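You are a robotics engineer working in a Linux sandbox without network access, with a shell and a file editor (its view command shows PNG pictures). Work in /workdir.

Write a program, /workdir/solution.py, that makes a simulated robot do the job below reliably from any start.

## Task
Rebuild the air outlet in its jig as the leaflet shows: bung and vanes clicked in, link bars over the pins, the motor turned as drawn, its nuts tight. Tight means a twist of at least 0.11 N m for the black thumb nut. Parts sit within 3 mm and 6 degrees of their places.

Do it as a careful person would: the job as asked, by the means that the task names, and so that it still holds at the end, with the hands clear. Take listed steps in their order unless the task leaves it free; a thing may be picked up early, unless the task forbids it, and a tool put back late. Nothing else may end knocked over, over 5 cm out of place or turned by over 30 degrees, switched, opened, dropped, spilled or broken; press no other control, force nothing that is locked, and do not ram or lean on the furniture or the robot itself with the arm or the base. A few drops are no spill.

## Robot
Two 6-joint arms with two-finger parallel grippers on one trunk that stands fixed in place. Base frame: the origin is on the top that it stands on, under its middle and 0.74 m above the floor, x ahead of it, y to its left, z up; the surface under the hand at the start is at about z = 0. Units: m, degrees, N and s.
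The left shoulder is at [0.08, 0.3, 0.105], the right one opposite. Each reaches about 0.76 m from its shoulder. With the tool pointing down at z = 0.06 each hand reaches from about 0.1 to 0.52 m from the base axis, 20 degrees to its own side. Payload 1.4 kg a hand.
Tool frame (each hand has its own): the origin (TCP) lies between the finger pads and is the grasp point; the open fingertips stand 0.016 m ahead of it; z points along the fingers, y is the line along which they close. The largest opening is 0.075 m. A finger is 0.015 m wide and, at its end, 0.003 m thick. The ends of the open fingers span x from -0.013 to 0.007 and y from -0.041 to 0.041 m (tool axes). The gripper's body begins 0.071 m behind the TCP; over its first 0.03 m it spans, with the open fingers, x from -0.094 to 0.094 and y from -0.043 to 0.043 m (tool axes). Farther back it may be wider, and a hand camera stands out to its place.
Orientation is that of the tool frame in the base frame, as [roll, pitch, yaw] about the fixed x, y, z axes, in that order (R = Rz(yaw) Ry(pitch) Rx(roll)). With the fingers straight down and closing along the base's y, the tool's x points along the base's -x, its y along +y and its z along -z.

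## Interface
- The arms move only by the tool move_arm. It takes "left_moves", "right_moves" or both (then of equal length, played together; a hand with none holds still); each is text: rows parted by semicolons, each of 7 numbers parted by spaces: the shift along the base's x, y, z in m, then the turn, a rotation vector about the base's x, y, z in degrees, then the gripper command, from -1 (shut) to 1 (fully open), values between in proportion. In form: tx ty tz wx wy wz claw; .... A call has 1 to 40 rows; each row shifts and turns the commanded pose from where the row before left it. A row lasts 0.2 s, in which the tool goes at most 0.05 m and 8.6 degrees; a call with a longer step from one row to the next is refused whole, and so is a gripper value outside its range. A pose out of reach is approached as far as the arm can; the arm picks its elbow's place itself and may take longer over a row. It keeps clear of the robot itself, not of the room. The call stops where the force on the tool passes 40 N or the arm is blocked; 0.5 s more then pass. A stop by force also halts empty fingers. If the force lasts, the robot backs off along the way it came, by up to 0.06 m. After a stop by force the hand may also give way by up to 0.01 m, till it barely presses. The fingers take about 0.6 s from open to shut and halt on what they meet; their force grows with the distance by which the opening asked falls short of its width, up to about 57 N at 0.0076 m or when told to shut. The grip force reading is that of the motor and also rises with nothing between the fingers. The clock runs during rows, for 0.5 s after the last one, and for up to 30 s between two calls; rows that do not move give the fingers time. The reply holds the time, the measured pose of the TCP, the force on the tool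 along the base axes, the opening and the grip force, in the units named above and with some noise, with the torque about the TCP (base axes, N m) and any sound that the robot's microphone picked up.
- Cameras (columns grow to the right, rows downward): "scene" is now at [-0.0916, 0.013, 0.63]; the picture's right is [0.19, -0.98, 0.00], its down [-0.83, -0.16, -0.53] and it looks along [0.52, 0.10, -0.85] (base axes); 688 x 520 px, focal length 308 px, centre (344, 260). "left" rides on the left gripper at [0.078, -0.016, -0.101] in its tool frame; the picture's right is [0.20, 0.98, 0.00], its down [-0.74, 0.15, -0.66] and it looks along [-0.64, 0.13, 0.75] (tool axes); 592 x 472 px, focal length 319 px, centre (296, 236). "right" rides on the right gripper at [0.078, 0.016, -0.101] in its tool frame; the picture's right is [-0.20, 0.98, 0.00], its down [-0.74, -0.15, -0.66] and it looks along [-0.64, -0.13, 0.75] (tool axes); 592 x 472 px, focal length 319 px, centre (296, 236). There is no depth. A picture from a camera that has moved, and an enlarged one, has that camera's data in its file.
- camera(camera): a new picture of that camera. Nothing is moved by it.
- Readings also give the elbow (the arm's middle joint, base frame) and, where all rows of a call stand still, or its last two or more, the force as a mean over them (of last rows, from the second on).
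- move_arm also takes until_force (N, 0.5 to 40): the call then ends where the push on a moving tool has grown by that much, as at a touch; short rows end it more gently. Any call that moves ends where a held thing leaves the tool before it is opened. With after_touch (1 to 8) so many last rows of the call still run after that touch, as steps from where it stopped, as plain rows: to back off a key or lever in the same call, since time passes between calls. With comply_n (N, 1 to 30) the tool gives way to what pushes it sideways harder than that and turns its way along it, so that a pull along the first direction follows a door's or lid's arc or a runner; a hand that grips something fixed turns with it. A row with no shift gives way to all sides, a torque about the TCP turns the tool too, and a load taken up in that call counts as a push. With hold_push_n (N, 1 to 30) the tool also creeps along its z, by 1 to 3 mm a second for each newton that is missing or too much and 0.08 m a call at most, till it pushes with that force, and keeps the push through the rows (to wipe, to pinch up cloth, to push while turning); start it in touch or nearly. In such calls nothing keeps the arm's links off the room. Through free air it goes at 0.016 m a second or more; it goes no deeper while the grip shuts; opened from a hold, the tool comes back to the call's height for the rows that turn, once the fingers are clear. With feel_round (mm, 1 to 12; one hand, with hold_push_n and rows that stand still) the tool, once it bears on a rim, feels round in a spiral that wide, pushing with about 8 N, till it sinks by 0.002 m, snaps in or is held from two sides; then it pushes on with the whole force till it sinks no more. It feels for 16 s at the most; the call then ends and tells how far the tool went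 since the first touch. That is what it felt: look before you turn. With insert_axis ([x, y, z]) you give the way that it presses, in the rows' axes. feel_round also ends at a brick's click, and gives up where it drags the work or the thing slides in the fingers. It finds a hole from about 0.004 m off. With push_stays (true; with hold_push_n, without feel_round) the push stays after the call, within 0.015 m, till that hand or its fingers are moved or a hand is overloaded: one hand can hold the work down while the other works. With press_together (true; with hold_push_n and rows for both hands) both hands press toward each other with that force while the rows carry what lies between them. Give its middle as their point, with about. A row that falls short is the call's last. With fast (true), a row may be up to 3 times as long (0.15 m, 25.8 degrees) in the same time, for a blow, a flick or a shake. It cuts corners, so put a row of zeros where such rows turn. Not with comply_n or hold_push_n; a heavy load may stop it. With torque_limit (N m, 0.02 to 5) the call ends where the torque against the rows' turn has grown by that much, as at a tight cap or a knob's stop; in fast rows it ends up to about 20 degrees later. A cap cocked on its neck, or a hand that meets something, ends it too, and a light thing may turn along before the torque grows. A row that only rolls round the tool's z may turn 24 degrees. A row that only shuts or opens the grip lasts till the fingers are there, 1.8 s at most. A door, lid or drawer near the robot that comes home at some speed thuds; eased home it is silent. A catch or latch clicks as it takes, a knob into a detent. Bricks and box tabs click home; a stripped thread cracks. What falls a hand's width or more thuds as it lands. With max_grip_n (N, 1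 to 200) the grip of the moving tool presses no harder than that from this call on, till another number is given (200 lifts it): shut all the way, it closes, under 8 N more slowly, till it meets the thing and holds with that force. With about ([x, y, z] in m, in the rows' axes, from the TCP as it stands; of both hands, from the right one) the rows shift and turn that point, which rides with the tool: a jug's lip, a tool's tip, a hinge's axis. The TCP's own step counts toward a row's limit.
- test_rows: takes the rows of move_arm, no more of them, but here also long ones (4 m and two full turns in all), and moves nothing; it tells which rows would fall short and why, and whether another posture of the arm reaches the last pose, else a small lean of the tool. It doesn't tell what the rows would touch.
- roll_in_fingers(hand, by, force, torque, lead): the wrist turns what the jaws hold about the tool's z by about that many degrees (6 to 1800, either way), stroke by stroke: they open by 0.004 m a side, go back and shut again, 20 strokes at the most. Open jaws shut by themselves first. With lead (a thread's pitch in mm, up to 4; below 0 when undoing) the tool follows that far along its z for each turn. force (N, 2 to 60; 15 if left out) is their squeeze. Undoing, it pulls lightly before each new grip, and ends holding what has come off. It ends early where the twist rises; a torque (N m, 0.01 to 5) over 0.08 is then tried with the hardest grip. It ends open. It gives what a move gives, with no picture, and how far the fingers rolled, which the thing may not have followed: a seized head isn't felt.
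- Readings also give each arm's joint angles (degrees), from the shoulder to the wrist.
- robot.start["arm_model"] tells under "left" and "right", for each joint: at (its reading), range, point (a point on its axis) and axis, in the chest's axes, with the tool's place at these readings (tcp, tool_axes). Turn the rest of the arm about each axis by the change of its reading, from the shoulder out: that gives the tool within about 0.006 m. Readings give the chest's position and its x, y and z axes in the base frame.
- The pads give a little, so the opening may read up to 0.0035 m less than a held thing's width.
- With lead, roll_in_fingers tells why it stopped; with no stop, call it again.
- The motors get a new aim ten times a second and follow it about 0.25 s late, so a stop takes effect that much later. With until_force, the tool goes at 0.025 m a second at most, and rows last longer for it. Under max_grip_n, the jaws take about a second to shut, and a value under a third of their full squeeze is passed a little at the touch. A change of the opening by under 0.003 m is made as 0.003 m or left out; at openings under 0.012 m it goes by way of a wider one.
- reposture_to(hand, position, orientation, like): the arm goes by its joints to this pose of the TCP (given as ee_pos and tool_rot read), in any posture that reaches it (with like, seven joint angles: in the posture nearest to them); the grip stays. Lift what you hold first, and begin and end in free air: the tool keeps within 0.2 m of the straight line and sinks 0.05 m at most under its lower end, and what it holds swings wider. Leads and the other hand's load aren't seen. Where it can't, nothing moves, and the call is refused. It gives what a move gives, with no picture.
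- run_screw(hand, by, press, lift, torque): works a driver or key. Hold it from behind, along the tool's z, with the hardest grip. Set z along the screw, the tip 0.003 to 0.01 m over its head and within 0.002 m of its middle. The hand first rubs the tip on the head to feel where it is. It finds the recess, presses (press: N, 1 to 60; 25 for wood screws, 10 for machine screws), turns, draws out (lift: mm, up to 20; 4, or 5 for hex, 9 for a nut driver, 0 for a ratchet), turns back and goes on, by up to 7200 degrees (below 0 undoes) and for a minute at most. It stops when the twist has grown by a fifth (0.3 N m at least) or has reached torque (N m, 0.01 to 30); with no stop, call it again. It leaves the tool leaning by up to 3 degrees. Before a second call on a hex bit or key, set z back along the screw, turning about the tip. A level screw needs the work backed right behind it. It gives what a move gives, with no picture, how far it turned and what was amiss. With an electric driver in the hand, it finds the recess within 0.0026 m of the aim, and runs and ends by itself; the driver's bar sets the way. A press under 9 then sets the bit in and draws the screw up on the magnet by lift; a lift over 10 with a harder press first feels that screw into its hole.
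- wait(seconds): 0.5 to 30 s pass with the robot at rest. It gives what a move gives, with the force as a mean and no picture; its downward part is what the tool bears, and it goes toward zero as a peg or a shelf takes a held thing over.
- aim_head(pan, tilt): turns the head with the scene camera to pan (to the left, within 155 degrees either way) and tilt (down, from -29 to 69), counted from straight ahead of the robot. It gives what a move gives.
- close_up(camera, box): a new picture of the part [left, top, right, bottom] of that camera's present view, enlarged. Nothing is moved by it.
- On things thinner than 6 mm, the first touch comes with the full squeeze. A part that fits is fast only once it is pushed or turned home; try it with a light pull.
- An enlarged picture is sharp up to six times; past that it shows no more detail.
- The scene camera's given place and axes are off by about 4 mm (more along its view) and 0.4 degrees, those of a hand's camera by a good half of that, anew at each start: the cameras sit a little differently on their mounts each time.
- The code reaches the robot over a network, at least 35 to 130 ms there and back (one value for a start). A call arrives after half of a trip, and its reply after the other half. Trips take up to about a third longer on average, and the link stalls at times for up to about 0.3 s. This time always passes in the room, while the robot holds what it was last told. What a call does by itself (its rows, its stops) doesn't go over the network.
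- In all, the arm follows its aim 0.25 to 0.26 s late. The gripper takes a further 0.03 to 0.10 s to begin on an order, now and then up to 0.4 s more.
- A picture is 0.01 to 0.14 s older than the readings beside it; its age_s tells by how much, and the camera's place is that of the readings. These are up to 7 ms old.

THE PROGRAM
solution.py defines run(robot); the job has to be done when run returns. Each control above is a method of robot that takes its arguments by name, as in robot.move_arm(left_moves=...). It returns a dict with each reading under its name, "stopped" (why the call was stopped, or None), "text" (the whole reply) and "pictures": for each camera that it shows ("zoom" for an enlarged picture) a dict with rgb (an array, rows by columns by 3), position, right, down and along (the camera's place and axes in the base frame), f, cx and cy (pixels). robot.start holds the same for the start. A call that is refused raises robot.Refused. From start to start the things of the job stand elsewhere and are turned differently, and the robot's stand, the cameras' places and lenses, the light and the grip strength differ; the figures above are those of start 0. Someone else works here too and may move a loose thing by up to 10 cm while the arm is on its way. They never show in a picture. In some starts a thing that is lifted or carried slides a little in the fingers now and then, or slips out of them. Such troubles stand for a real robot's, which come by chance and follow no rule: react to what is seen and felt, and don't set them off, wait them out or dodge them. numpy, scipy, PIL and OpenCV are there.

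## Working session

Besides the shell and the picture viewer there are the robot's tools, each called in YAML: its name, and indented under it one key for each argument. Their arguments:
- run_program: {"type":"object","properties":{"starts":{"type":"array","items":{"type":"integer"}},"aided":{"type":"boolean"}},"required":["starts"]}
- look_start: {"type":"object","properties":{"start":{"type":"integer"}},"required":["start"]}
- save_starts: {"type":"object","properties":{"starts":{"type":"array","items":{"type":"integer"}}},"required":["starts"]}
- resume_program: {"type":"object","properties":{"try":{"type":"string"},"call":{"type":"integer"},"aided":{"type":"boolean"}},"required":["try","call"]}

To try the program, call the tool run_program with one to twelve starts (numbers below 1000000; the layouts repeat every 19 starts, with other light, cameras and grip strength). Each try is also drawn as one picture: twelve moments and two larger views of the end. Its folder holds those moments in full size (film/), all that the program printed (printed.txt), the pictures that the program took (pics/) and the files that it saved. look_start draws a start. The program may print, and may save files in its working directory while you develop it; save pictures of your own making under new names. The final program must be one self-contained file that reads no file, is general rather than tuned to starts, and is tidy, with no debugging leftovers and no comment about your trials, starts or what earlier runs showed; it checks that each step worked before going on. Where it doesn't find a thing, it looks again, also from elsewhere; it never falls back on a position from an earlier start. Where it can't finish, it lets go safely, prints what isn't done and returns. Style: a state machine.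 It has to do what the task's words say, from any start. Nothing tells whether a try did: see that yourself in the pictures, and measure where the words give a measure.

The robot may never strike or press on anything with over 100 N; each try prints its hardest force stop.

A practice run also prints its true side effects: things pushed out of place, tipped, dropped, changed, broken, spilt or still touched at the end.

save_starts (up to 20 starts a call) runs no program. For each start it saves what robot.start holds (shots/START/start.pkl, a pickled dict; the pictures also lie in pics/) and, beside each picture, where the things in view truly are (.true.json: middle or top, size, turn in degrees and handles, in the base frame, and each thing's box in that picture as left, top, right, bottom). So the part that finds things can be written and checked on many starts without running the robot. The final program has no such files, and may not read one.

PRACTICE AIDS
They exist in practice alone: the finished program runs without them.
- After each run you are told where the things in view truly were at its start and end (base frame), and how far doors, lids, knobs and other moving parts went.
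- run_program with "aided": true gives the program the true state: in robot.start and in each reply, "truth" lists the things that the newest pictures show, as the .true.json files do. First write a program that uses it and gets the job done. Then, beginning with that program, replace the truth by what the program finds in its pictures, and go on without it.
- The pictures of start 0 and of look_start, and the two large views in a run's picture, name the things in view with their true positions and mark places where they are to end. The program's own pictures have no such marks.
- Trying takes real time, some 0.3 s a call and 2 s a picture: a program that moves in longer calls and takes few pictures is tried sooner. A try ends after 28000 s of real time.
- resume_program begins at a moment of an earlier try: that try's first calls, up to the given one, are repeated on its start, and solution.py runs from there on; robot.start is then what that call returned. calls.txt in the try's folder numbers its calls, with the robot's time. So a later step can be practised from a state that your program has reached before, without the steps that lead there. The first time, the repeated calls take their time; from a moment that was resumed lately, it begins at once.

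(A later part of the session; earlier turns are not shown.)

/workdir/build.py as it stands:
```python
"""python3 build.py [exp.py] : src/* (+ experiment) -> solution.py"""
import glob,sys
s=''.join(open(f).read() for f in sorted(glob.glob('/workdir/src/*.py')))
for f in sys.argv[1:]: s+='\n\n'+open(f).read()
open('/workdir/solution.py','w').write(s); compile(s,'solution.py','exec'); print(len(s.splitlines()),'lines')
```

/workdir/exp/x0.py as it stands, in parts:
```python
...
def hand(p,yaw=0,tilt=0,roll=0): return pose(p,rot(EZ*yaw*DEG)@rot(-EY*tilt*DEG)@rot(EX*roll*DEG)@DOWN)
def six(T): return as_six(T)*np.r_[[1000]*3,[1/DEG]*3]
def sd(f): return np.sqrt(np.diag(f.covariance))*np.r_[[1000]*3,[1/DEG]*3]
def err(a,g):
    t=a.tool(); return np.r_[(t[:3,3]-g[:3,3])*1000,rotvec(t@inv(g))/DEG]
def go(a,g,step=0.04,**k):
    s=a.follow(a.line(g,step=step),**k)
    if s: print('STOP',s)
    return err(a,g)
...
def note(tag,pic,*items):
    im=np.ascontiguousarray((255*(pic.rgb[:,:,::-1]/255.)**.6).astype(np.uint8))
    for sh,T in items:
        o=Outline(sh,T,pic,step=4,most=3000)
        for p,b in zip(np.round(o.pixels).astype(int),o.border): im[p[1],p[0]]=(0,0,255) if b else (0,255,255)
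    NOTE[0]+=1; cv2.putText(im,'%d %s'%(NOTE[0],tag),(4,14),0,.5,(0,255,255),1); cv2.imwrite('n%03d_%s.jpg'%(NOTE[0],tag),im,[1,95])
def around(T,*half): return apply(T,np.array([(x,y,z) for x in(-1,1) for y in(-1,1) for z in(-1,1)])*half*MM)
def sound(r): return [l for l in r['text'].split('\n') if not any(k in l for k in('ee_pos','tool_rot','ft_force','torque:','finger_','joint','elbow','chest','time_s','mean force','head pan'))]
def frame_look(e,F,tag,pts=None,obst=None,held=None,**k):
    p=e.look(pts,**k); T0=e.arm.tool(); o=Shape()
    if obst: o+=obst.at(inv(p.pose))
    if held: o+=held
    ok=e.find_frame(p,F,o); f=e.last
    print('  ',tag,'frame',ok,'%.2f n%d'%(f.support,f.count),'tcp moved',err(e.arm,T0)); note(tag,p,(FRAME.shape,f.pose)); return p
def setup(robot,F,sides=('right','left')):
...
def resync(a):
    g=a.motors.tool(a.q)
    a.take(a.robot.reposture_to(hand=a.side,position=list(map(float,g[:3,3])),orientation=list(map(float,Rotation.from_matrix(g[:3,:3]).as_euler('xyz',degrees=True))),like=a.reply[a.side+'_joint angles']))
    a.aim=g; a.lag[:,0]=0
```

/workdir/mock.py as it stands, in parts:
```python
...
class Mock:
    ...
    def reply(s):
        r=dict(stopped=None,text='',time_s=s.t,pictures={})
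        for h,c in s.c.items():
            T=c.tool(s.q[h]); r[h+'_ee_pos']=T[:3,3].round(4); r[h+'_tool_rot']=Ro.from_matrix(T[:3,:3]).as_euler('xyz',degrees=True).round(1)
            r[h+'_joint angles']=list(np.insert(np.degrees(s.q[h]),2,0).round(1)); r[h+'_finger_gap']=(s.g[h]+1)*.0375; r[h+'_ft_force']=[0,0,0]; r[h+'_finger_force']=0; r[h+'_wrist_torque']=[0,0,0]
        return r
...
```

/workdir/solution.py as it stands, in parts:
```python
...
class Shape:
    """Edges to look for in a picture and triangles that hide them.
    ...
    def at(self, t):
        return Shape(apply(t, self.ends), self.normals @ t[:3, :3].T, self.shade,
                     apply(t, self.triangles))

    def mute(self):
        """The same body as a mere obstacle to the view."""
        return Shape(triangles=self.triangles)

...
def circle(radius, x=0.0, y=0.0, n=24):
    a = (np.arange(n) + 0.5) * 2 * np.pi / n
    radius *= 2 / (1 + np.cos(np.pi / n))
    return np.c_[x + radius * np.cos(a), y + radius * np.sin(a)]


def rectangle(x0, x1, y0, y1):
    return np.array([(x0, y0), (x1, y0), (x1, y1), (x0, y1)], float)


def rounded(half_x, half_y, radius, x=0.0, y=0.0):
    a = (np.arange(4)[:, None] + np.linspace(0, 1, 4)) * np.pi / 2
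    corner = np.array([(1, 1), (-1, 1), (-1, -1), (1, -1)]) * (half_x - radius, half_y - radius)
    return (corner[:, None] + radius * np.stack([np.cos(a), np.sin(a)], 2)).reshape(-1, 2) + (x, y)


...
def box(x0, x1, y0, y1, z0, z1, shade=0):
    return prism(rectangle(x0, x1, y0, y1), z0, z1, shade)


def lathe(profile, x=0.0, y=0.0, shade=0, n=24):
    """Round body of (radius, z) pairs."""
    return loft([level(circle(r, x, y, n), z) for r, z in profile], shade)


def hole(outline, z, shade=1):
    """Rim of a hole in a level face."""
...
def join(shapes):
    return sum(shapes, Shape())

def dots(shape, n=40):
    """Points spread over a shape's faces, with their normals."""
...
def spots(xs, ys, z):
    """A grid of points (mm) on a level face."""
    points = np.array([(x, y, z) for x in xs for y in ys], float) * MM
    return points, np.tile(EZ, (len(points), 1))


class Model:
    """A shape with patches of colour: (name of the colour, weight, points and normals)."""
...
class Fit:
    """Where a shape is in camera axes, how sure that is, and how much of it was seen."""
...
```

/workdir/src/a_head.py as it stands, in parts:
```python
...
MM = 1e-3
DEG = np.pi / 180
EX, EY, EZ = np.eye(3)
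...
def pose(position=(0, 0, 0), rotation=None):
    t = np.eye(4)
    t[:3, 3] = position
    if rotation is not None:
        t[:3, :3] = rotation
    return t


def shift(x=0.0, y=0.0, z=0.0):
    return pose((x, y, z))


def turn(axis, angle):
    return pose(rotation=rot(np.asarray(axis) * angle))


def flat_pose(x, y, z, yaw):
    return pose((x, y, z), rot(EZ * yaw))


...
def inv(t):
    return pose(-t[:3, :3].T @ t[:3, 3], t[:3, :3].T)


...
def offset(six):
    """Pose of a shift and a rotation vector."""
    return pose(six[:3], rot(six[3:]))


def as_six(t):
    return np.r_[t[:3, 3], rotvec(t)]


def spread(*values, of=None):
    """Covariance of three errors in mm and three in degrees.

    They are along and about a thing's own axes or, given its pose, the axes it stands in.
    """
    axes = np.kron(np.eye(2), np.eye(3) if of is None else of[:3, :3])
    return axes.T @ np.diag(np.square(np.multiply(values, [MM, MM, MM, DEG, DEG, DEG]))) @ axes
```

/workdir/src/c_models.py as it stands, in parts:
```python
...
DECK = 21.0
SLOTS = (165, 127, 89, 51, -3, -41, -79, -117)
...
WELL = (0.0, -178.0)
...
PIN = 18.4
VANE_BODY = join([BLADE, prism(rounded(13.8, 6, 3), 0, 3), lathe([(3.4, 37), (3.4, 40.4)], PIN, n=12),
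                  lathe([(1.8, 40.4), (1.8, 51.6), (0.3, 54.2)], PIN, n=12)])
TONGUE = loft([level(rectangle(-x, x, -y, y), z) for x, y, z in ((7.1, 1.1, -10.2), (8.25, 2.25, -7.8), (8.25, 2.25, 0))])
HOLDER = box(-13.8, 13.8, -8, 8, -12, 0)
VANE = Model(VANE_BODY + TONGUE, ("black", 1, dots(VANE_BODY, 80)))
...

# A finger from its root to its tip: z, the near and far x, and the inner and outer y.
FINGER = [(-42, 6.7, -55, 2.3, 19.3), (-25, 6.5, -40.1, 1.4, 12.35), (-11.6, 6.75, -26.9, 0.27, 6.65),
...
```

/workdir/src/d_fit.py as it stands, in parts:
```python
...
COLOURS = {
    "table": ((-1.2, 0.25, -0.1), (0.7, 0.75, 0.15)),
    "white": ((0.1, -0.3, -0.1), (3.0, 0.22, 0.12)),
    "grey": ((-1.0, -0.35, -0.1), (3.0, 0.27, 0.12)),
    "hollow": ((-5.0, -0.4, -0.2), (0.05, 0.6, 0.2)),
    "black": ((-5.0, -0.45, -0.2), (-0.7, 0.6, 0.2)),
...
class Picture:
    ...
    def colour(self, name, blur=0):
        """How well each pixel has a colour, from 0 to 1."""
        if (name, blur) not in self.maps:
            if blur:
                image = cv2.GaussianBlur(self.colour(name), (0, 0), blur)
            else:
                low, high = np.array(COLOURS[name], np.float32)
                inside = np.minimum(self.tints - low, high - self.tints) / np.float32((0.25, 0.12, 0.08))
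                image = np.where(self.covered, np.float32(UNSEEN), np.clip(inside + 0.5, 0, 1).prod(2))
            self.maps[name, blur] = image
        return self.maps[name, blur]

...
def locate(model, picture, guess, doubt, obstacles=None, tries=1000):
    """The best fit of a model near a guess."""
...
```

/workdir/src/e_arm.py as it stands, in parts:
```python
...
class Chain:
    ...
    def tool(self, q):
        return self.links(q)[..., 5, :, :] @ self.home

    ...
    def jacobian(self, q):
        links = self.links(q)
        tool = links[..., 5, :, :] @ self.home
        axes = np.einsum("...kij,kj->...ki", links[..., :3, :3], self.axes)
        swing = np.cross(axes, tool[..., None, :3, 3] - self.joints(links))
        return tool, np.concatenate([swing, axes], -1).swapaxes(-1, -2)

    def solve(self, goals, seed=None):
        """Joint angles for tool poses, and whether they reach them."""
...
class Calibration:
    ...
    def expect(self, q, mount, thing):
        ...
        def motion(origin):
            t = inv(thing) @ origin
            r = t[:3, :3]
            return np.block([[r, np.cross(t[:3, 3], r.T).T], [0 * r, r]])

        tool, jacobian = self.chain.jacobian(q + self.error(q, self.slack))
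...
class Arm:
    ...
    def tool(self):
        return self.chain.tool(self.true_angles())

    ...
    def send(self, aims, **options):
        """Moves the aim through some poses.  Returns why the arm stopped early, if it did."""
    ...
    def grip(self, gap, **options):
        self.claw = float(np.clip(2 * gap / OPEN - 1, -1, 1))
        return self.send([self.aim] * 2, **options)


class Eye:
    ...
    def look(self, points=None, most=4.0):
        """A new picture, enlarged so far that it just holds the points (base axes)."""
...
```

View /workdir/tmp/m.png

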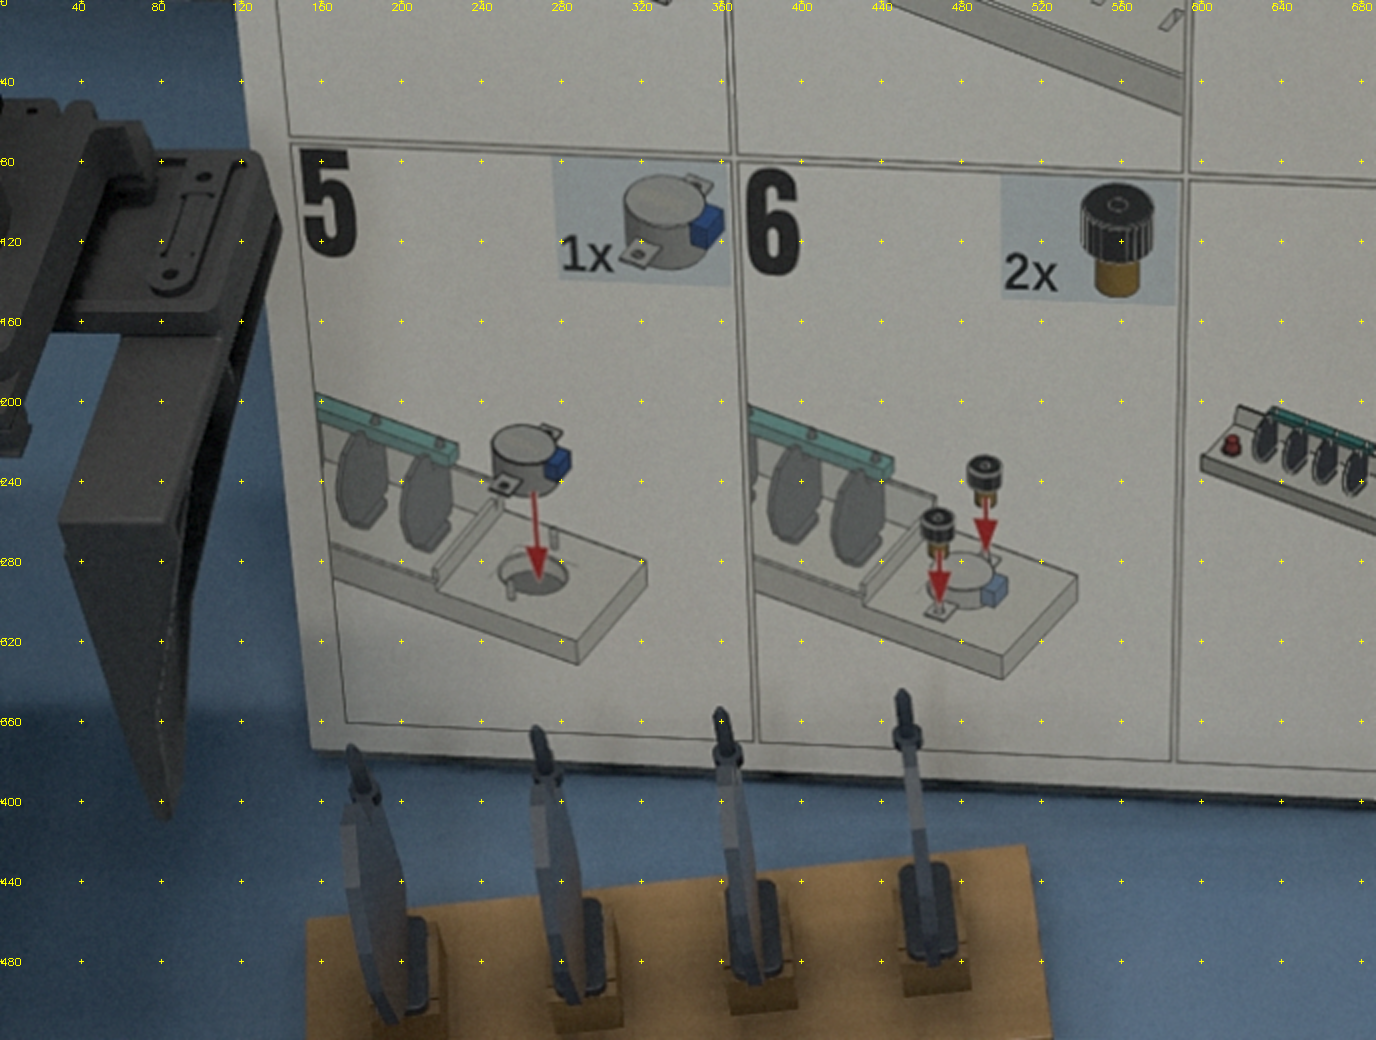

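```bash
cd /workdir; python3 - <<'E'
s=open('src/c_models.py').read()
i=s.index('HOLDER = box'); j=s.index('# A finger from')
s=s[:i]+'''VANE = Model(VANE_BODY + TONGUE, ("black", 1, dots(VANE_BODY, 60)))

# A link bar lies along its y.  The motor's ears lie along its x, its plug on its -y side.
BAR_BODY = box(-6, 6, -65, 65, 0, 8)
BAR = Model(BAR_BODY + join(hole(rounded(2.7, 2.7, 2, 0, y), 8) for y in (-57, -19, 19, 57)),
            ("teal", 1, dots(BAR_BODY, 60)))

EAR = 12.4
PLUG = box(-7.9, 7.9, -23.3, -15, 12.3, 21.4)
MOTOR = Model(
    join([lathe([(17.45, 0), (17.45, 21.4), (16.85, 22)], n=36), PLUG, hole(rectangle(-4.5, 4.5, -11.5, 11.5), 22, -1)]
         + [box(*sorted((16 * k, 33 * k)), -6.1, 6.1, 11, EAR) + hole(rounded(2.65, 2.65, 2, 27 * k), EAR)
            for k in (1, -1)]),
    ("blue", 2, spots((-5, 0, 5), (-21.5, -19), 21.4)),
    ("metal", 2, spots((-12, -7, 7, 12), (-10, 0, 10), 22)),
    ("metal", 1, spots((-31, -21, 21, 31), (-4, 4), EAR)),
    ("table|wood", 1, spots((-28, 28), (-20, 20), 6)))

# The bung and a nut stand on their origin, as they do when fitted.
BUNG_BODY = join([lathe([(5.6, 0), (6.9, 2.1), (6.9, 10.6)]), lathe([(11, 10.6), (11, 13.7)]),
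                  lathe([(8, 13.7), (8, 25.3), (7.3, 26)])])
BUNG = Model(BUNG_BODY, ("red", 1, dots(BUNG_BODY, 60)))
SLEEVE, HEAD = lathe([(5.3, 0), (5.3, 12)]), lathe([(9, 12), (9, 23)])
NUT = Model(SLEEVE + HEAD + hole(circle(2.4, n=12), 23),
            ("brass", 1, dots(lathe([(5.3, 0), (5.3, 8)]), 30)), ("black", 1, dots(HEAD, 40)))

# The wooden boards that the parts come on, and the leaflet, which leans back.
HOLDERS = [shift(0, y * MM, 20 * MM) for y in (60, 20, -20, -60)]
HOLDER = box(-13.8, 13.8, -8, 8, -12, 0)
RACK_BODY = box(-30, 30, -85, 85, 0, 8) + join(HOLDER.at(t) for t in HOLDERS)
RAIL_SEATS = [shift(x * MM, 0, 17 * MM) for x in (-25, 25)]
RAILS_BODY = box(-50, 50, -75, 75, 0, 8) + join(box(-45, 45, y - 5, y + 5, 8, 17) for y in (-40, 40))
TRAY_BODY = join([box(-55, 55, -75, 75, 0, 8), lathe([(12, 8), (12, 20)], 30, -32), hole(circle(7.3, 30, -32), 20)]
                 + [lathe([(1.6, 8), (1.6, 15)], -32, y, n=8).mute() for y in (0, -48)])
LEAN = shift(z=3 * MM) @ turn(EY, 30 * DEG)
LEAFLET_BODY = box(0, 6, -210, 210, 0, 297).at(LEAN)

'''+s[j:]
open('src/c_models.py','w').write(s)
s=open('src/d_fit.py').read()
s=s.replace('''            else:
                low, high = np.array(COLOURS''','''            elif "|" in name:
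                image = np.max([self.colour(part) for part in name.split("|")], 0)
            else:
                low, high = np.array(COLOURS''')
s=s.replace('''    "grey": ((-1.0, -0.35, -0.1), (3.0, 0.27, 0.12)),''','''    "metal": ((-1.3, -0.35, -0.1), (3.0, 0.3, 0.12)),''')
open('src/d_fit.py','w').write(s)
s=open('src/a_head.py').read()
s=s.replace('''def spread(''','''def adjoint(t):
    """Turns a small shift and turn, given in the axes t, into the same motion in those t stands in."""
    r = t[:3, :3]
    return np.block([[r, np.cross(t[:3, 3], r.T).T], [0 * r, r]])


def spread(''')
open('src/a_head.py','w').write(s)
s=open('src/e_arm.py').read()
s=s.replace('''            t = inv(thing) @ origin
            r = t[:3, :3]
            return np.block([[r, np.cross(t[:3, 3], r.T).T], [0 * r, r]])
''','''            return adjoint(inv(thing) @ origin)
''')
open('src/e_arm.py','w').write(s)
E
cat > exp/e5.py <<'E'
LOG=[]
def log(a):
    LOG.append((a.motors.solve(a.aim,a.q)[0]-a.q,a.motors.jacobian(a.q)[1].T@np.r_[a.force,a.reply[a.side+'_wrist_torque']],a.force)); pickle.dump(LOG,open('log.pkl','wb'))
class X:
    def __init__(s,a,e,F): s.a,s.e,s.F,s.placed=a,e,F,Shape()
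    def see(s,model,T,doubt,c=(0,0,.02),half=(45,45,45),tag='see'):
        p=s.e.look(around(T@shift(*c),*half)); f=locate(model,p,inv(p.pose)@T,doubt); T2=p.pose@f.pose
        print(' %s %.2f %.2f'%(tag,f.support,f.colour),six(inv(T)@T2),sd(f)); note(tag,p,(model.shape,f.pose)); return T2
    def take(s,model,T,G,free,lift=.03,**k):
        a=s.a; go(a,T@G,.007); a.grip(0,**k); print(' gap',a.gap,a.reply[a.side+'_finger_force'],err(a,T@G))
        H=inv(a.tool())@T; d=as_six(H@G)*free; s.H=offset(d)@inv(G); s.model=model
        ad=adjoint(inv(s.H)); s.D=ad@spread(*(np.array([.7,.4,.7,.7,.7,.7])+np.array(free)*[0,0,0,1,1,1]))@ad.T
        go(a,shift(0,0,lift)@a.tool(),.007,free=False)
    def held(s,c=(0,0,.015),half=(45,50,40)):
        a,e=s.a,s.e
        p=frame_look(e,s.F,'hover',around(a.tool()@s.H@shift(*c),*half),s.placed,s.model.shape.at(inv(e.mount)@s.H))
        f=locate(s.model,p,inv(e.mount)@s.H,s.D); print('   held %.2f %.2f'%(f.support,f.colour),six(inv(s.H)@e.mount@f.pose),sd(f)); note('held',p,(s.model.shape,f.pose))
        return e.mount@f.pose
    def insert(s,S,entry,pushes,**k):
        a=s.a
        def where(tag): print('   ',tag,six(inv(S)@a.tool()@H),a.force,a.gap,sound(a.reply)); log(a)
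        go(a,S@shift(0,0,entry+.014)@inv(s.H),.015); H=s.H=s.held(**k); hov=S@shift(0,0,entry+.003)
        go(a,hov@inv(H),.005); H=s.held(**k)
        for _ in range(4):
            if np.linalg.norm(six(inv(hov)@a.tool()@H)[:2])<.5: break
            go(a,hov@inv(H),.005)
        where('hover'); go(a,S@inv(H),.003,free=False); where('in')
        for d in range(pushes): a.send([shift(0,0,-.006)@a.aim]*3); where('push %d'%d)
        a.send([shift(0,0,.006*pushes)@a.aim]*3); where('unload'); H=s.H=s.held(**k); where('seen')
        return six(inv(S)@a.tool()@H)
def left(robot,F):
    A,E=setup(robot,F,('left',)); x=X(A['left'],E['left'],F); a=x.a; B=flat_pose(.473,.2217,0,-5*DEG)
    for k in range(4):
        rack=Model(RACK_BODY+join(VANE_BODY.at(t) for t in HOLDERS[k:]),("wood",1,spots((-22,22),(-70,-40,0,40,70),8)))
        G=hand([-.004,0,.046],0,10); go(a,hand([.39,.25,.16],-5,15)); a.grip(.035)
        for up,back,d in ((.05,.02,3),(.018,0,1)):
            go(a,B@HOLDERS[k]@shift(-back,0,up)@G,.02); B=x.see(rack,B,spread(d,d,1.5,.5,.5,d),HOLDERS[k][:3,3]+(0,0,.022),(45,45,45))
        x.take(VANE,B@HOLDERS[k],G,(1,0,1,0,1,0)); go(a,hand([.41,.24,.155],-5,15),.02)
        S=F@shift(0,SLOTS[k]*MM,DECK*MM); go(a,S@shift(0,0,.075)@inv(x.H))
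        r=x.insert(S,.0102,6)
        if r[2]>6: return
        a.grip(.02); go(a,shift(0,0,.04)@a.tool(),.01,free=False); x.see(VANE,S,spread(1,1,2,1.5,1.5,1.5),tag='SEATED')
        x.placed+=VANE.shape.at(S); go(a,shift(0,0,.045)@a.tool(),.02)
    T=flat_pose(.384,.477,.017,-22*DEG); G=hand([0,0,.016],-90,0); a.grip(.03); go(a,hand([.33,.4,.15],-50,0))
    for up,d in ((.06,4),(.02,1)): go(a,T@shift(0,0,up)@G,.02); T=x.see(BAR,T,spread(d,d,1.5,1,1,d),(0,0,0),(20,70,10))
    x.take(BAR,T,G,(1,0,1,0,1,0),.12); S=F@shift(PIN*MM,.108,.0614); go(a,S@shift(0,0,.06)@inv(x.H))
    x.insert(S,.0138,2,c=(0,0,0),half=(40,70,30)); a.grip(.03); go(a,shift(0,0,.04)@a.tool(),.01,free=False); x.see(BAR,S,spread(1,1,2,1.5,1.5,1.5),(0,0,0),(20,70,10),'SEATED')
def right(robot,F):
    A,E=setup(robot,F,('right',)); x=X(A['right'],E['right'],F); a=x.a
    T=flat_pose(.371,-.34,.008,76*DEG)@shift(0,.003,0); G=hand([0,0,.030],-52,0); a.grip(.055)
    for up,d in ((.07,4),(.025,1)): go(a,T@shift(0,0,up)@G,.02); T=x.see(MOTOR,T,spread(d,d,1.5,1,1,d),(0,0,.01),(35,35,20))
    x.take(MOTOR,T,G,(1,0,1,0,1,1),.08); S=F@shift(0,WELL[1]*MM,.010); go(a,S@shift(0,0,.06)@inv(x.H))
    r=x.insert(S,.014,2)
    if r[2]>6: return
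    a.grip(.05); go(a,shift(0,0,.04)@a.tool(),.01,free=False); M=x.see(MOTOR,S,spread(1,1,2,1.5,1.5,1.5),tag='SEATED'); x.placed+=MOTOR.shape.at(M); go(a,shift(0,0,.045)@a.tool(),.02)
    T=flat_pose(.236,-.189,.009,-10*DEG)@turn(EY,-90*DEG)@shift(0,0,-.0115); a.grip(.04)
    G=hand([0,0,.0185],0,-55)@shift(0,0,-.009); go(a,hand([.2,-.19,.12],-10,20))
    for up,d in ((.05,4),(.02,1)): go(a,shift(0,0,up)@T@G,.02); T=x.see(NUT,T,spread(d,d,1.5,2,2,3*d,of=T),(0,0,.012),(25,25,25)); T=T@turn(EZ,np.arctan2(T[2,1],T[2,0]))
    x.take(NUT,T,G,(1,0,1,0,1,0),.1); S=F@shift(-.027,WELL[1]*MM,.0224)@turn(EZ,-90*DEG); go(a,S@shift(0,0,.08)@inv(x.H))
    x.insert(S,.0128,1); a.grip(.035); go(a,a.tool()@shift(0,0,-.04),.01,free=False); N=x.see(NUT,S@shift(0,0,.006),spread(1,1,4,3,3,1),tag='RELEASED')
    N=flat_pose(*N[:3,3],0); G=hand([0,0,.030],0,0); go(a,N@shift(0,0,.05)@G); go(a,N@shift(0,0,.02)@G,.01); N=x.see(NUT,N,spread(1,1,2,2,2,1),tag='again'); go(a,flat_pose(*N[:3,3],0)@G,.007)
    for k in range(4):
        t0=a.reply['time_s']; a.take(robot.roll_in_fingers(hand='right',by=1080,force=15,torque=.16,lead=1)); print('roll',a.reply['time_s']-t0,a.reply['stopped'],six(inv(N)@a.tool()),a.force,a.gap,sound(a.reply))
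        x.see(NUT,N,spread(1,1,3,2,2,1),tag='rolled')
    resync(a); a.grip(.035); go(a,shift(0,0,.04)@a.tool(),.01,free=False); x.see(NUT,N,spread(1,1,3,2,2,1),tag='end')
def run(robot):
    (left if abs(robot.start['left_ee_pos'][0]-.3967)<1e-4 else right)(robot,flat_pose(.318,.055,0,0))
E
python3 build.py exp/x0.py exp/e5.py; python3 mock.py 0 | grep -v '^  ' | tail -5; sed 's/<1e-4 else/<-1 else/' -i solution.py; python3 mock.py 0 | grep -v '^  '| tail;  python3 build.py exp/x0.py exp/e5.py
```

```text
1032 lines
mount True [ 75.37 -14.43 -98.92]
mount True [  80.94   18.4  -104.68]
1032 linesTraceback (most recent call last):
  File "/workdir/mock.py", line 40, in <module>
    import os; os.chdir('/workdir/tmp'); runpy.run_path('/workdir/solution.py')['run'](Mock(int(sys.argv[1])))
                                         ~~~~~~~~~~~~~~~~~~~~~~~~~~~~~~~~~~~~~~~~~~~~~^^^^^^^^^^^^^^^^^^^^^^^^
  File "/workdir/solution.py", line 1032, in run
    (left if abs(robot.start['left_ee_pos'][0]-.3967)<1e-4 else right)(robot,flat_pose(.318,.055,0,0))
    ~~~~~~~~~~~~~~~~~~~~~~~~~~~~~~~~~~~~~~~~~~~~~~~~~~~~~~~~~~~~~~~~~~^^^^^^^^^^^^^^^^^^^^^^^^^^^^^^^^
  File "/workdir/solution.py", line 997, in left
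    A,E=setup(robot,F,('left',)); x=X(A['left'],E['left'],F); a=x.a; B=flat_pose(.473,.2217,0,-5*DEG)
        ~~~~~^^^^^^^^^^^^^^^^^^^
  File "/workdir/solution.py", line 955, in setup
    go(a,hand([.25,y+.17*s,.17],-20*s,10),rest=3); print('mount',e.find_mount(),e.mount[:3,3]*1000); frame_look(e,F,h)
                                                                                                     ~~~~~~~~~~^^^^^^^
  File "/workdir/solution.py", line 947, in frame_look
    ok=e.find_frame(p,F,o); f=e.last
  File "/workdir/solution.py", line 910, in find_frame
    other = locate(FRAME, picture, guess, doubt + spread(2, 2, 2, 0.7, 0.7, 0.7), obstacles, 10 * MM, 2500)
TypeError: locate() takes from 4 to 6 positional arguments but 7 were given
Traceback (most recent call last):
  File "/workdir/mock.py", line 40, in <module>
    import os; os.chdir('/workdir/tmp'); runpy.run_path('/workdir/solution.py')['run'](Mock(int(sys.argv[1])))
                                         ~~~~~~~~~~~~~~~~~~~~~~~~~~~~~~~~~~~~~~~~~~~~~^^^^^^^^^^^^^^^^^^^^^^^^
  File "/workdir/solution.py", line 1032, in run
    (left if abs(robot.start['left_ee_pos'][0]-.3967)<-1 else right)(robot,flat_pose(.318,.055,0,0))
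    ~~~~~~~~~~~~~~~~~~~~~~~~~~~~~~~~~~~~~~~~~~~~~~~~~~~~~~~~~~~~~~~~^^^^^^^^^^^^^^^^^^^^^^^^^^^^^^^^
  File "/workdir/solution.py", line 1014, in right
    A,E=setup(robot,F,('right',)); x=X(A['right'],E['right'],F); a=x.a
        ~~~~~^^^^^^^^^^^^^^^^^^^^
  File "/workdir/solution.py", line 955, in setup
    go(a,hand([.25,y+.17*s,.17],-20*s,10),rest=3); print('mount',e.find_mount(),e.mount[:3,3]*1000); frame_look(e,F,h)
                                                                                                     ~~~~~~~~~~^^^^^^^
  File "/workdir/solution.py", line 947, in frame_look
    ok=e.find_frame(p,F,o); f=e.last
  File "/workdir/solution.py", line 910, in find_frame
    other = locate(FRAME, picture, guess, doubt + spread(2, 2, 2, 0.7, 0.7, 0.7), obstacles, 10 * MM, 2500)
TypeError: locate() takes from 4 to 6 positional arguments but 7 were given
```

```bash
cd /workdir; sed -i 's/obstacles, 10 \* MM, 2500)/obstacles, 2500)/' src/e_arm.py; sed -i 's/G=hand(\[0,0,.0185\],0,-55)@shift(0,0,-.009)/G=hand([0,0,.0185],0,-48)@shift(0,0,-.011)/' exp/e5.py
cat > tmp/nolook.py <<'E'
def locate(model,picture,guess,doubt,*a,**k):
    f=Fit(guess,doubt,0,0); f.colour=0; return f
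E
python3 build.py exp/x0.py exp/e5.py tmp/nolook.py; python3 mock.py 0 | grep -v '^ ' | tail -5; sed 's/<1e-4 else/<-1 else/' -i solution.py; python3 mock.py 0 | grep -v '^ '| tail;  python3 build.py exp/x0.py exp/e5.py
```

```text
1036 lines
mount True [ 75.37 -14.43 -98.92]
mount True [  80.94   18.4  -104.68]
roll 0.0 None [ -0.07  -0.06  29.98  -0.12 179.97  -0.01] [0 0 0] 0.034999875 ['']
roll 0.0 None [  -0.09   -0.08   29.84    0.12 -180.      0.04] [0 0 0] 0.034999875 ['']
roll 0.0 None [  -0.09   -0.08   29.84    0.12 -180.      0.04] [0 0 0] 0.034999875 ['']
roll 0.0 None [  -0.09   -0.08   29.84    0.12 -180.      0.04] [0 0 0] 0.034999875 ['']
1032 linesTraceback (most recent call last):
  File "/workdir/mock.py", line 40, in <module>
    import os; os.chdir('/workdir/tmp'); runpy.run_path('/workdir/solution.py')['run'](Mock(int(sys.argv[1])))
                                         ~~~~~~~~~~~~~~~~~~~~~~~~~~~~~~~~~~~~~~~~~~~~~^^^^^^^^^^^^^^^^^^^^^^^^
  File "/workdir/solution.py", line 1032, in run
    (left if abs(robot.start['left_ee_pos'][0]-.3967)<1e-4 else right)(robot,flat_pose(.318,.055,0,0))
    ~~~~~~~~~~~~~~~~~~~~~~~~~~~~~~~~~~~~~~~~~~~~~~~~~~~~~~~~~~~~~~~~~~^^^^^^^^^^^^^^^^^^^^^^^^^^^^^^^^
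  File "/workdir/solution.py", line 1010, in left
    for up,d in ((.06,4),(.02,1)): go(a,T@shift(0,0,up)@G,.02); T=x.see(BAR,T,spread(d,d,1.5,1,1,d),(0,0,0),(20,70,10))
                                   ~~^^^^^^^^^^^^^^^^^^^^^^^^^
  File "/workdir/solution.py", line 931, in go
    s=a.follow(a.line(g,step=step),**k)
  File "/workdir/solution.py", line 825, in follow
    steps = np.diff(np.vstack([begin, path]), axis=0)
                    ~~~~~~~~~^^^^^^^^^^^^^^^
    return _nx.concatenate(arrs, 0, dtype=dtype, casting=casting)
           ~~~~~~~~~~~~~~~^^^^^^^^^^^^^^^^^^^^^^^^^^^^^^^^^^^^^^^
ValueError: all the input array dimensions except for the concatenation axis must match exactly, but along dimension 1, the array at index 0 has size 6 and the array at index 1 has size 1
```

```bash
cd /workdir; sed -i 's/T=flat_pose(.384,.477,.017,-22\*DEG); G=hand(\[0,0,.016\],-90,0); a.grip(.03); go(a,hand(\[.33,.4,.15\],-50,0))/T=flat_pose(.384,.477,.017,158*DEG); G=hand([0,0,.016],-90,0); a.grip(.03); go(a,hand([.33,.4,.15],50,0))/; s/S=F@shift(PIN\*MM,.108,.0614); go/S=F@shift(PIN*MM,.108,.0614); go(a,hand([.33,.3,.15],0,0)); go/' exp/e5.py
python3 build.py exp/x0.py exp/e5.py tmp/nolook.py; python3 mock.py 0 2>&1| grep -v '^ ' | tail -5; python3 build.py exp/x0.py exp/e5.py
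```

```text
1036 lines
mount True [ 75.37 -14.43 -98.92]
Traceback (most recent call last):
ValueError: all the input array dimensions except for the concatenation axis must match exactly, but along dimension 1, the array at index 0 has size 6 and the array at index 1 has size 1
1032 lines
```

run_program:
  starts: [0,19]

```text
start 0: the program crashed; ended at 197 s after 142 calls; force stops 0; side effects: w outlet link0 is still touched; picture: runs/013_start0/film.png
truly, at the start (base frame, m): link bar middle [0.384, 0.477, 0.021], turned -112.0 degrees; link bar middle [0.43, 0.459, 0.021], turned -112.0 degrees; swing motor middle [0.371, -0.34, 0.019], turned -14.0 degrees; air vane middle [0.475, 0.282, 0.042], turned -95.0 degrees; air vane middle [0.471, 0.242, 0.042], turned -95.0 degrees; air vane middle [0.467, 0.202, 0.042], turned -95.0 degrees; air vane middle [0.464, 0.162, 0.042], turned -95.0 degrees; air vane middle [0.434, -0.113, 0.042], turned -96.0 degrees; air vane middle [0.43, -0.153, 0.042], turned -96.0 degrees; air vane middle [0.426, -0.193, 0.042], turned -96.0 degrees; air vane middle [0.422, -0.233, 0.042], turned -96.0 degrees; black thumb nut middle [0.236, -0.189, 0.009], turned -10.0 degrees; black thumb nut middle [0.506, -0.105, 0.009], turned 124.0 degrees; drain bung middle [0.521, -0.312, 0.013], turned 178.0 degrees; motor board middle [0.402, -0.36, 0.01], turned -90.0 degrees; vane board middle [0.473, 0.222, 0.01], turned -95.0 degrees
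truly, at the end (base frame, m): link bar middle [0.383, 0.478, 0.021], turned -112.0 degrees; link bar middle [0.43, 0.459, 0.021], turned -112.0 degrees; swing motor middle [0.371, -0.34, 0.019], turned -14.0 degrees; air vane middle [0.314, 0.22, 0.044], turned -90.0 degrees; air vane middle [0.314, 0.182, 0.044], turned -90.0 degrees; air vane middle [0.314, 0.144, 0.044], turned -90.0 degrees; air vane middle [0.314, 0.106, 0.044], turned -90.0 degrees; air vane middle [0.434, -0.113, 0.042], turned -96.0 degrees; air vane middle [0.43, -0.153, 0.042], turned -96.0 degrees; air vane middle [0.426, -0.193, 0.042], turned -96.0 degrees; air vane middle [0.422, -0.233, 0.042], turned -96.0 degrees; black thumb nut middle [0.236, -0.189, 0.009], turned -10.0 degrees; black thumb nut middle [0.506, -0.105, 0.009], turned 124.0 degrees; drain bung middle [0.521, -0.312, 0.013], turned 178.0 degrees; link board middle [0.407, 0.468, 0.009], turned -112.0 degrees; motor board middle [0.402, -0.36, 0.01], turned -90.0 degrees
 push 2 [-0.47 -1.2  -1.6  -0.44 -0.19 -0.26] [-0.1  -1.54 15.92] 0.0023 ['heard: snap']
    push 3 [-0.34 -1.58 -1.74 -0.79 -0.59 -0.27] [-0.17 -1.19 19.04] 0.0023 []
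    push 4 [-0.58 -1.42 -2.09 -0.87 -0.7  -0.27] [ 0.31 -0.67 22.76] 0.0023 []
    push 5 [-0.72 -2.12 -2.07 -1.23 -0.85 -0.28] [-1.   -0.31 24.89] 0.0023 []
    unload [-0.26 -1.78 -1.01 -1.08 -0.64 -0.29] [-4.2   1.97  3.62] 0.0023 []
   hover frame True 1.00 n92 tcp moved [ 0.62  0.69  0.3  -0.03 -0.06  0.16]
   held 0.88 0.17 [ 0.2   0.89 -0.2   1.11 -0.24  0.1 ] [0.4  0.09 0.51 0.15 0.38 0.23]
    seen [ 0.23 -0.07 -0.38  0.09  0.08 -0.15] [-4.2   1.97  3.62] 0.0023 []
 SEATED 0.94 0.07 [ 0.64 -0.05 -1.17  0.19 -0.98 -0.11] [0.37 0.08 0.64 0.11 0.3  0.13]
 see 1.00 0.95 [ 0.22 -0.52  0.64 -0.11 -2.3   0.4 ] [0.06 0.18 0.46 0.37 0.45 0.05]
 see 0.99 0.94 [ 0.66  0.41 -0.16 -0.16 -2.81 -0.02] [0.05 0.1  0.29 0.28 0.43 0.05]
 gap 0.0113 56.8 [-0.7   0.05 -0.49 -0.1   0.02  0.21]
Traceback (most recent call last):
  File "solution.py", line 1032, in run
    (left if abs(robot.start['left_ee_pos'][0]-.3967)<1e-4 else right)(robot,flat_pose(.318,.055,0,0))
    ~~~~~~~~~~~~~~~~~~~~~~~~~~~~~~~~~~~~~~~~~~~~~~~~~~~~~~~~~~~~~~~~~~^^^^^^^^^^^^^^^^^^^^^^^^^^^^^^^^
  File "solution.py", line 1011, in left
    x.take(BAR,T,G,(1,0,1,0,1,0),.12); S=F@shift(PIN*MM,.108,.0614); go(a,hand([.33,.3,.15],0,0)); go(a,S@shift(0,0,.06)@inv(x.H))
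    ~~~~~~^^^^^^^^^^^^^^^^^^^^^^^^^^^
  File "solution.py", line 978, in take
    go(a,shift(0,0,lift)@a.tool(),.007,free=False)
    ~~^^^^^^^^^^^^^^^^^^^^^^^^^^^^^^^^^^^^^^^^^^^^
  File "solution.py", line 931, in go
    s=a.follow(a.line(g,step=step),**k)
  File "solution.py", line 825, in follow
    steps = np.diff(np.vstack([begin, path]), axis=0)
                    ~~~~~~~~~^^^^^^^^^^^^^^^
ValueError: all the input array dimensions except for the concatenation axis must match exactly, but along dimension 1, the array at index 0 has size 6 and the array at index 1 has size 1

start 19: the program ran to its end; ended at 139 s after 103 calls; force stops 1, the hardest at 40 N; side effects: w outlet vane2 is still touched; picture: runs/013_start19/film.png
truly, at the start (base frame, m): link bar middle [0.384, 0.477, 0.021], turned -112.0 degrees; link bar middle [0.43, 0.459, 0.021], turned -112.0 degrees; swing motor middle [0.371, -0.34, 0.019], turned -14.0 degrees; air vane middle [0.475, 0.282, 0.042], turned -95.0 degrees; air vane middle [0.471, 0.242, 0.042], turned -95.0 degrees; air vane middle [0.467, 0.202, 0.042], turned -95.0 degrees; air vane middle [0.464, 0.162, 0.042], turned -95.0 degrees; air vane middle [0.434, -0.113, 0.042], turned -96.0 degrees; air vane middle [0.43, -0.153, 0.042], turned -96.0 degrees; air vane middle [0.426, -0.193, 0.042], turned -96.0 degrees; air vane middle [0.422, -0.233, 0.042], turned -96.0 degrees; black thumb nut middle [0.236, -0.189, 0.009], turned -10.0 degrees; black thumb nut middle [0.506, -0.105, 0.009], turned 124.0 degrees; drain bung middle [0.521, -0.312, 0.013], turned 178.0 degrees; motor board middle [0.402, -0.36, 0.01], turned -90.0 degrees; vane board middle [0.473, 0.222, 0.01], turned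 -95.0 degrees
truly, at the end (base frame, m): link bar middle [0.384, 0.477, 0.021], turned -112.0 degrees; link bar middle [0.43, 0.459, 0.021], turned -112.0 degrees; swing motor middle [0.371, -0.34, 0.019], turned -14.0 degrees; air vane middle [0.311, 0.224, 0.066], turned -90.0 degrees; air vane middle [0.311, 0.186, 0.065], turned -90.0 degrees; air vane middle [0.311, 0.148, 0.063], turned -90.0 degrees; air vane middle [0.464, 0.162, 0.042], turned -96.0 degrees; air vane middle [0.434, -0.113, 0.042], turned -96.0 degrees; air vane middle [0.43, -0.153, 0.042], turned -96.0 degrees; air vane middle [0.426, -0.193, 0.042], turned -96.0 degrees; air vane middle [0.422, -0.233, 0.042], turned -96.0 degrees; black thumb nut middle [0.236, -0.189, 0.009], turned -10.0 degrees; black thumb nut middle [0.506, -0.105, 0.009], turned 124.0 degrees; drain bung middle [0.521, -0.312, 0.013], turned 178.0 degrees; outlet frame middle [0.315, 0.06, 0.038], turned -90.0 degrees; vane board middle [0.474, 0.222, 0.01], turned -95.0 degrees
 0.0023 ['heard: snap']
    push 3 [ 0.57 -0.54 -1.2  -0.3  -0.56  0.04] [-0.44  1.09 20.87] 0.0023 []
    push 4 [ 0.66 -0.58 -1.46 -0.35 -0.68  0.04] [-0.42  1.02 25.19] 0.0023 []
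    push 5 [-1.11  0.02 -3.75 -0.3  -0.57  0.02] [-1.1   2.02 28.39] 0.0023 []
    unload [ 0.72 -0.76 -1.41 -0.5  -1.04  0.01] [-2.47  2.12  5.63] 0.0023 []
   hover frame True 0.99 n151 tcp moved [-0.09  0.39  0.21 -0.01 -0.05  0.01]
   held 0.91 0.20 [ 0.14  0.4  -0.25  0.45  0.15  0.1 ] [0.38 0.1  0.46 0.18 0.4  0.28]
    seen [ 0.89 -0.04 -1.02  0.02 -0.96  0.11] [-2.47  2.12  5.63] 0.0023 []
 SEATED 0.83 0.09 [ 0.68 -0.22 -0.95  0.1  -0.87 -0.13] [0.44 0.1  0.65 0.14 0.33 0.16]
 see 0.74 0.89 [ 0.01 -0.35 -0.2  -0.01  0.26 -0.08] [0.11 0.05 0.14 0.06 0.16 0.05]
 see 0.76 0.89 [ 0.67 -0.31  0.02  0.08 -0.28 -0.02] [0.08 0.05 0.12 0.05 0.13 0.05]
 gap 0.0025 57.1 [ 0.31  0.74 -0.86  0.07  0.04  0.13]
   hover frame True 1.00 n127 tcp moved [-0.96 -0.39 -0.68  0.1   0.16 -0.19]
   held 0.96 0.23 [-0.09  0.18 -0.56 -0.14 -0.37  0.04] [0.39 0.1  0.47 0.17 0.39 0.26]
   hover frame True 0.99 n110 tcp moved [ 0.47  1.04  0.01  0.02 -0.01  0.16]
   held 0.85 0.23 [ 0.16  0.05 -0.18  0.02  0.01 -0.05] [0.41 0.1  0.47 0.18 0.37 0.27]
    hover [ 0.46  0.14 13.21  0.06 -0.07 -0.03] [ 0.3   0.29 -0.25] 0.0023 []
    in [-0.51  0.71  9.23  0.12  0.04 -0.03] [ 1.2  -0.41 11.32] 0.0023 []
    push 0 [-0.63  0.79  8.49  0.11  0.02 -0.03] [ 1.32 -0.14 16.12] 0.0023 []
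    push 1 [-0.57  0.75  8.34  0.   -0.18 -0.03] [ 0.6   0.06 20.21] 0.0023 []
    push 2 [-0.44  0.68  8.28 -0.11 -0.39 -0.04] [-0.07  0.78 23.27] 0.0023 []
    push 3 [-1.07  1.03  7.66 -0.18 -0.51 -0.04] [-0.88  1.21 26.3 ] 0.0023 []
    push 4 [ 1.41 -0.23 -1.84 -0.4  -0.91 -0.04] [-1.3   1.39 27.24] 0.0023 ['heard: snap', 'stops so far: 1, the hardest at 40 N', 'stopped in row 3 (left hand): the force on the tool passed its limit at 40 N (the readings are from after the stop); the commanded pose is now the measured one']
    push 5 [ 1.38 -0.21 -1.99 -0.38 -0.88 -0.04] [-0.81  0.3   4.07] 0.0023 ['stops so far: 1, the hardest at 40 N']
    unload [-2.94  3.95 17.2   0.93  0.49  0.04] [-2.14  1.16 -5.82] 0.0025 ['stops so far: 1, the hardest at 40 N']
   hover frame True 0.76 n78 tcp moved [-4.66 -2.05 -5.82 -0.41  1.62  0.45]
   held 0.93 0.23 [0.3  0.69 0.29 0.81 0.24 0.23] [0.38 0.1  0.44 0.17 0.37 0.27]
    seen [-8.67  2.3  11.79  1.34  2.35  0.75] [-2.14  1.16 -5.82] 0.0025 ['stops so far: 1, the hardest at 40 N']
```

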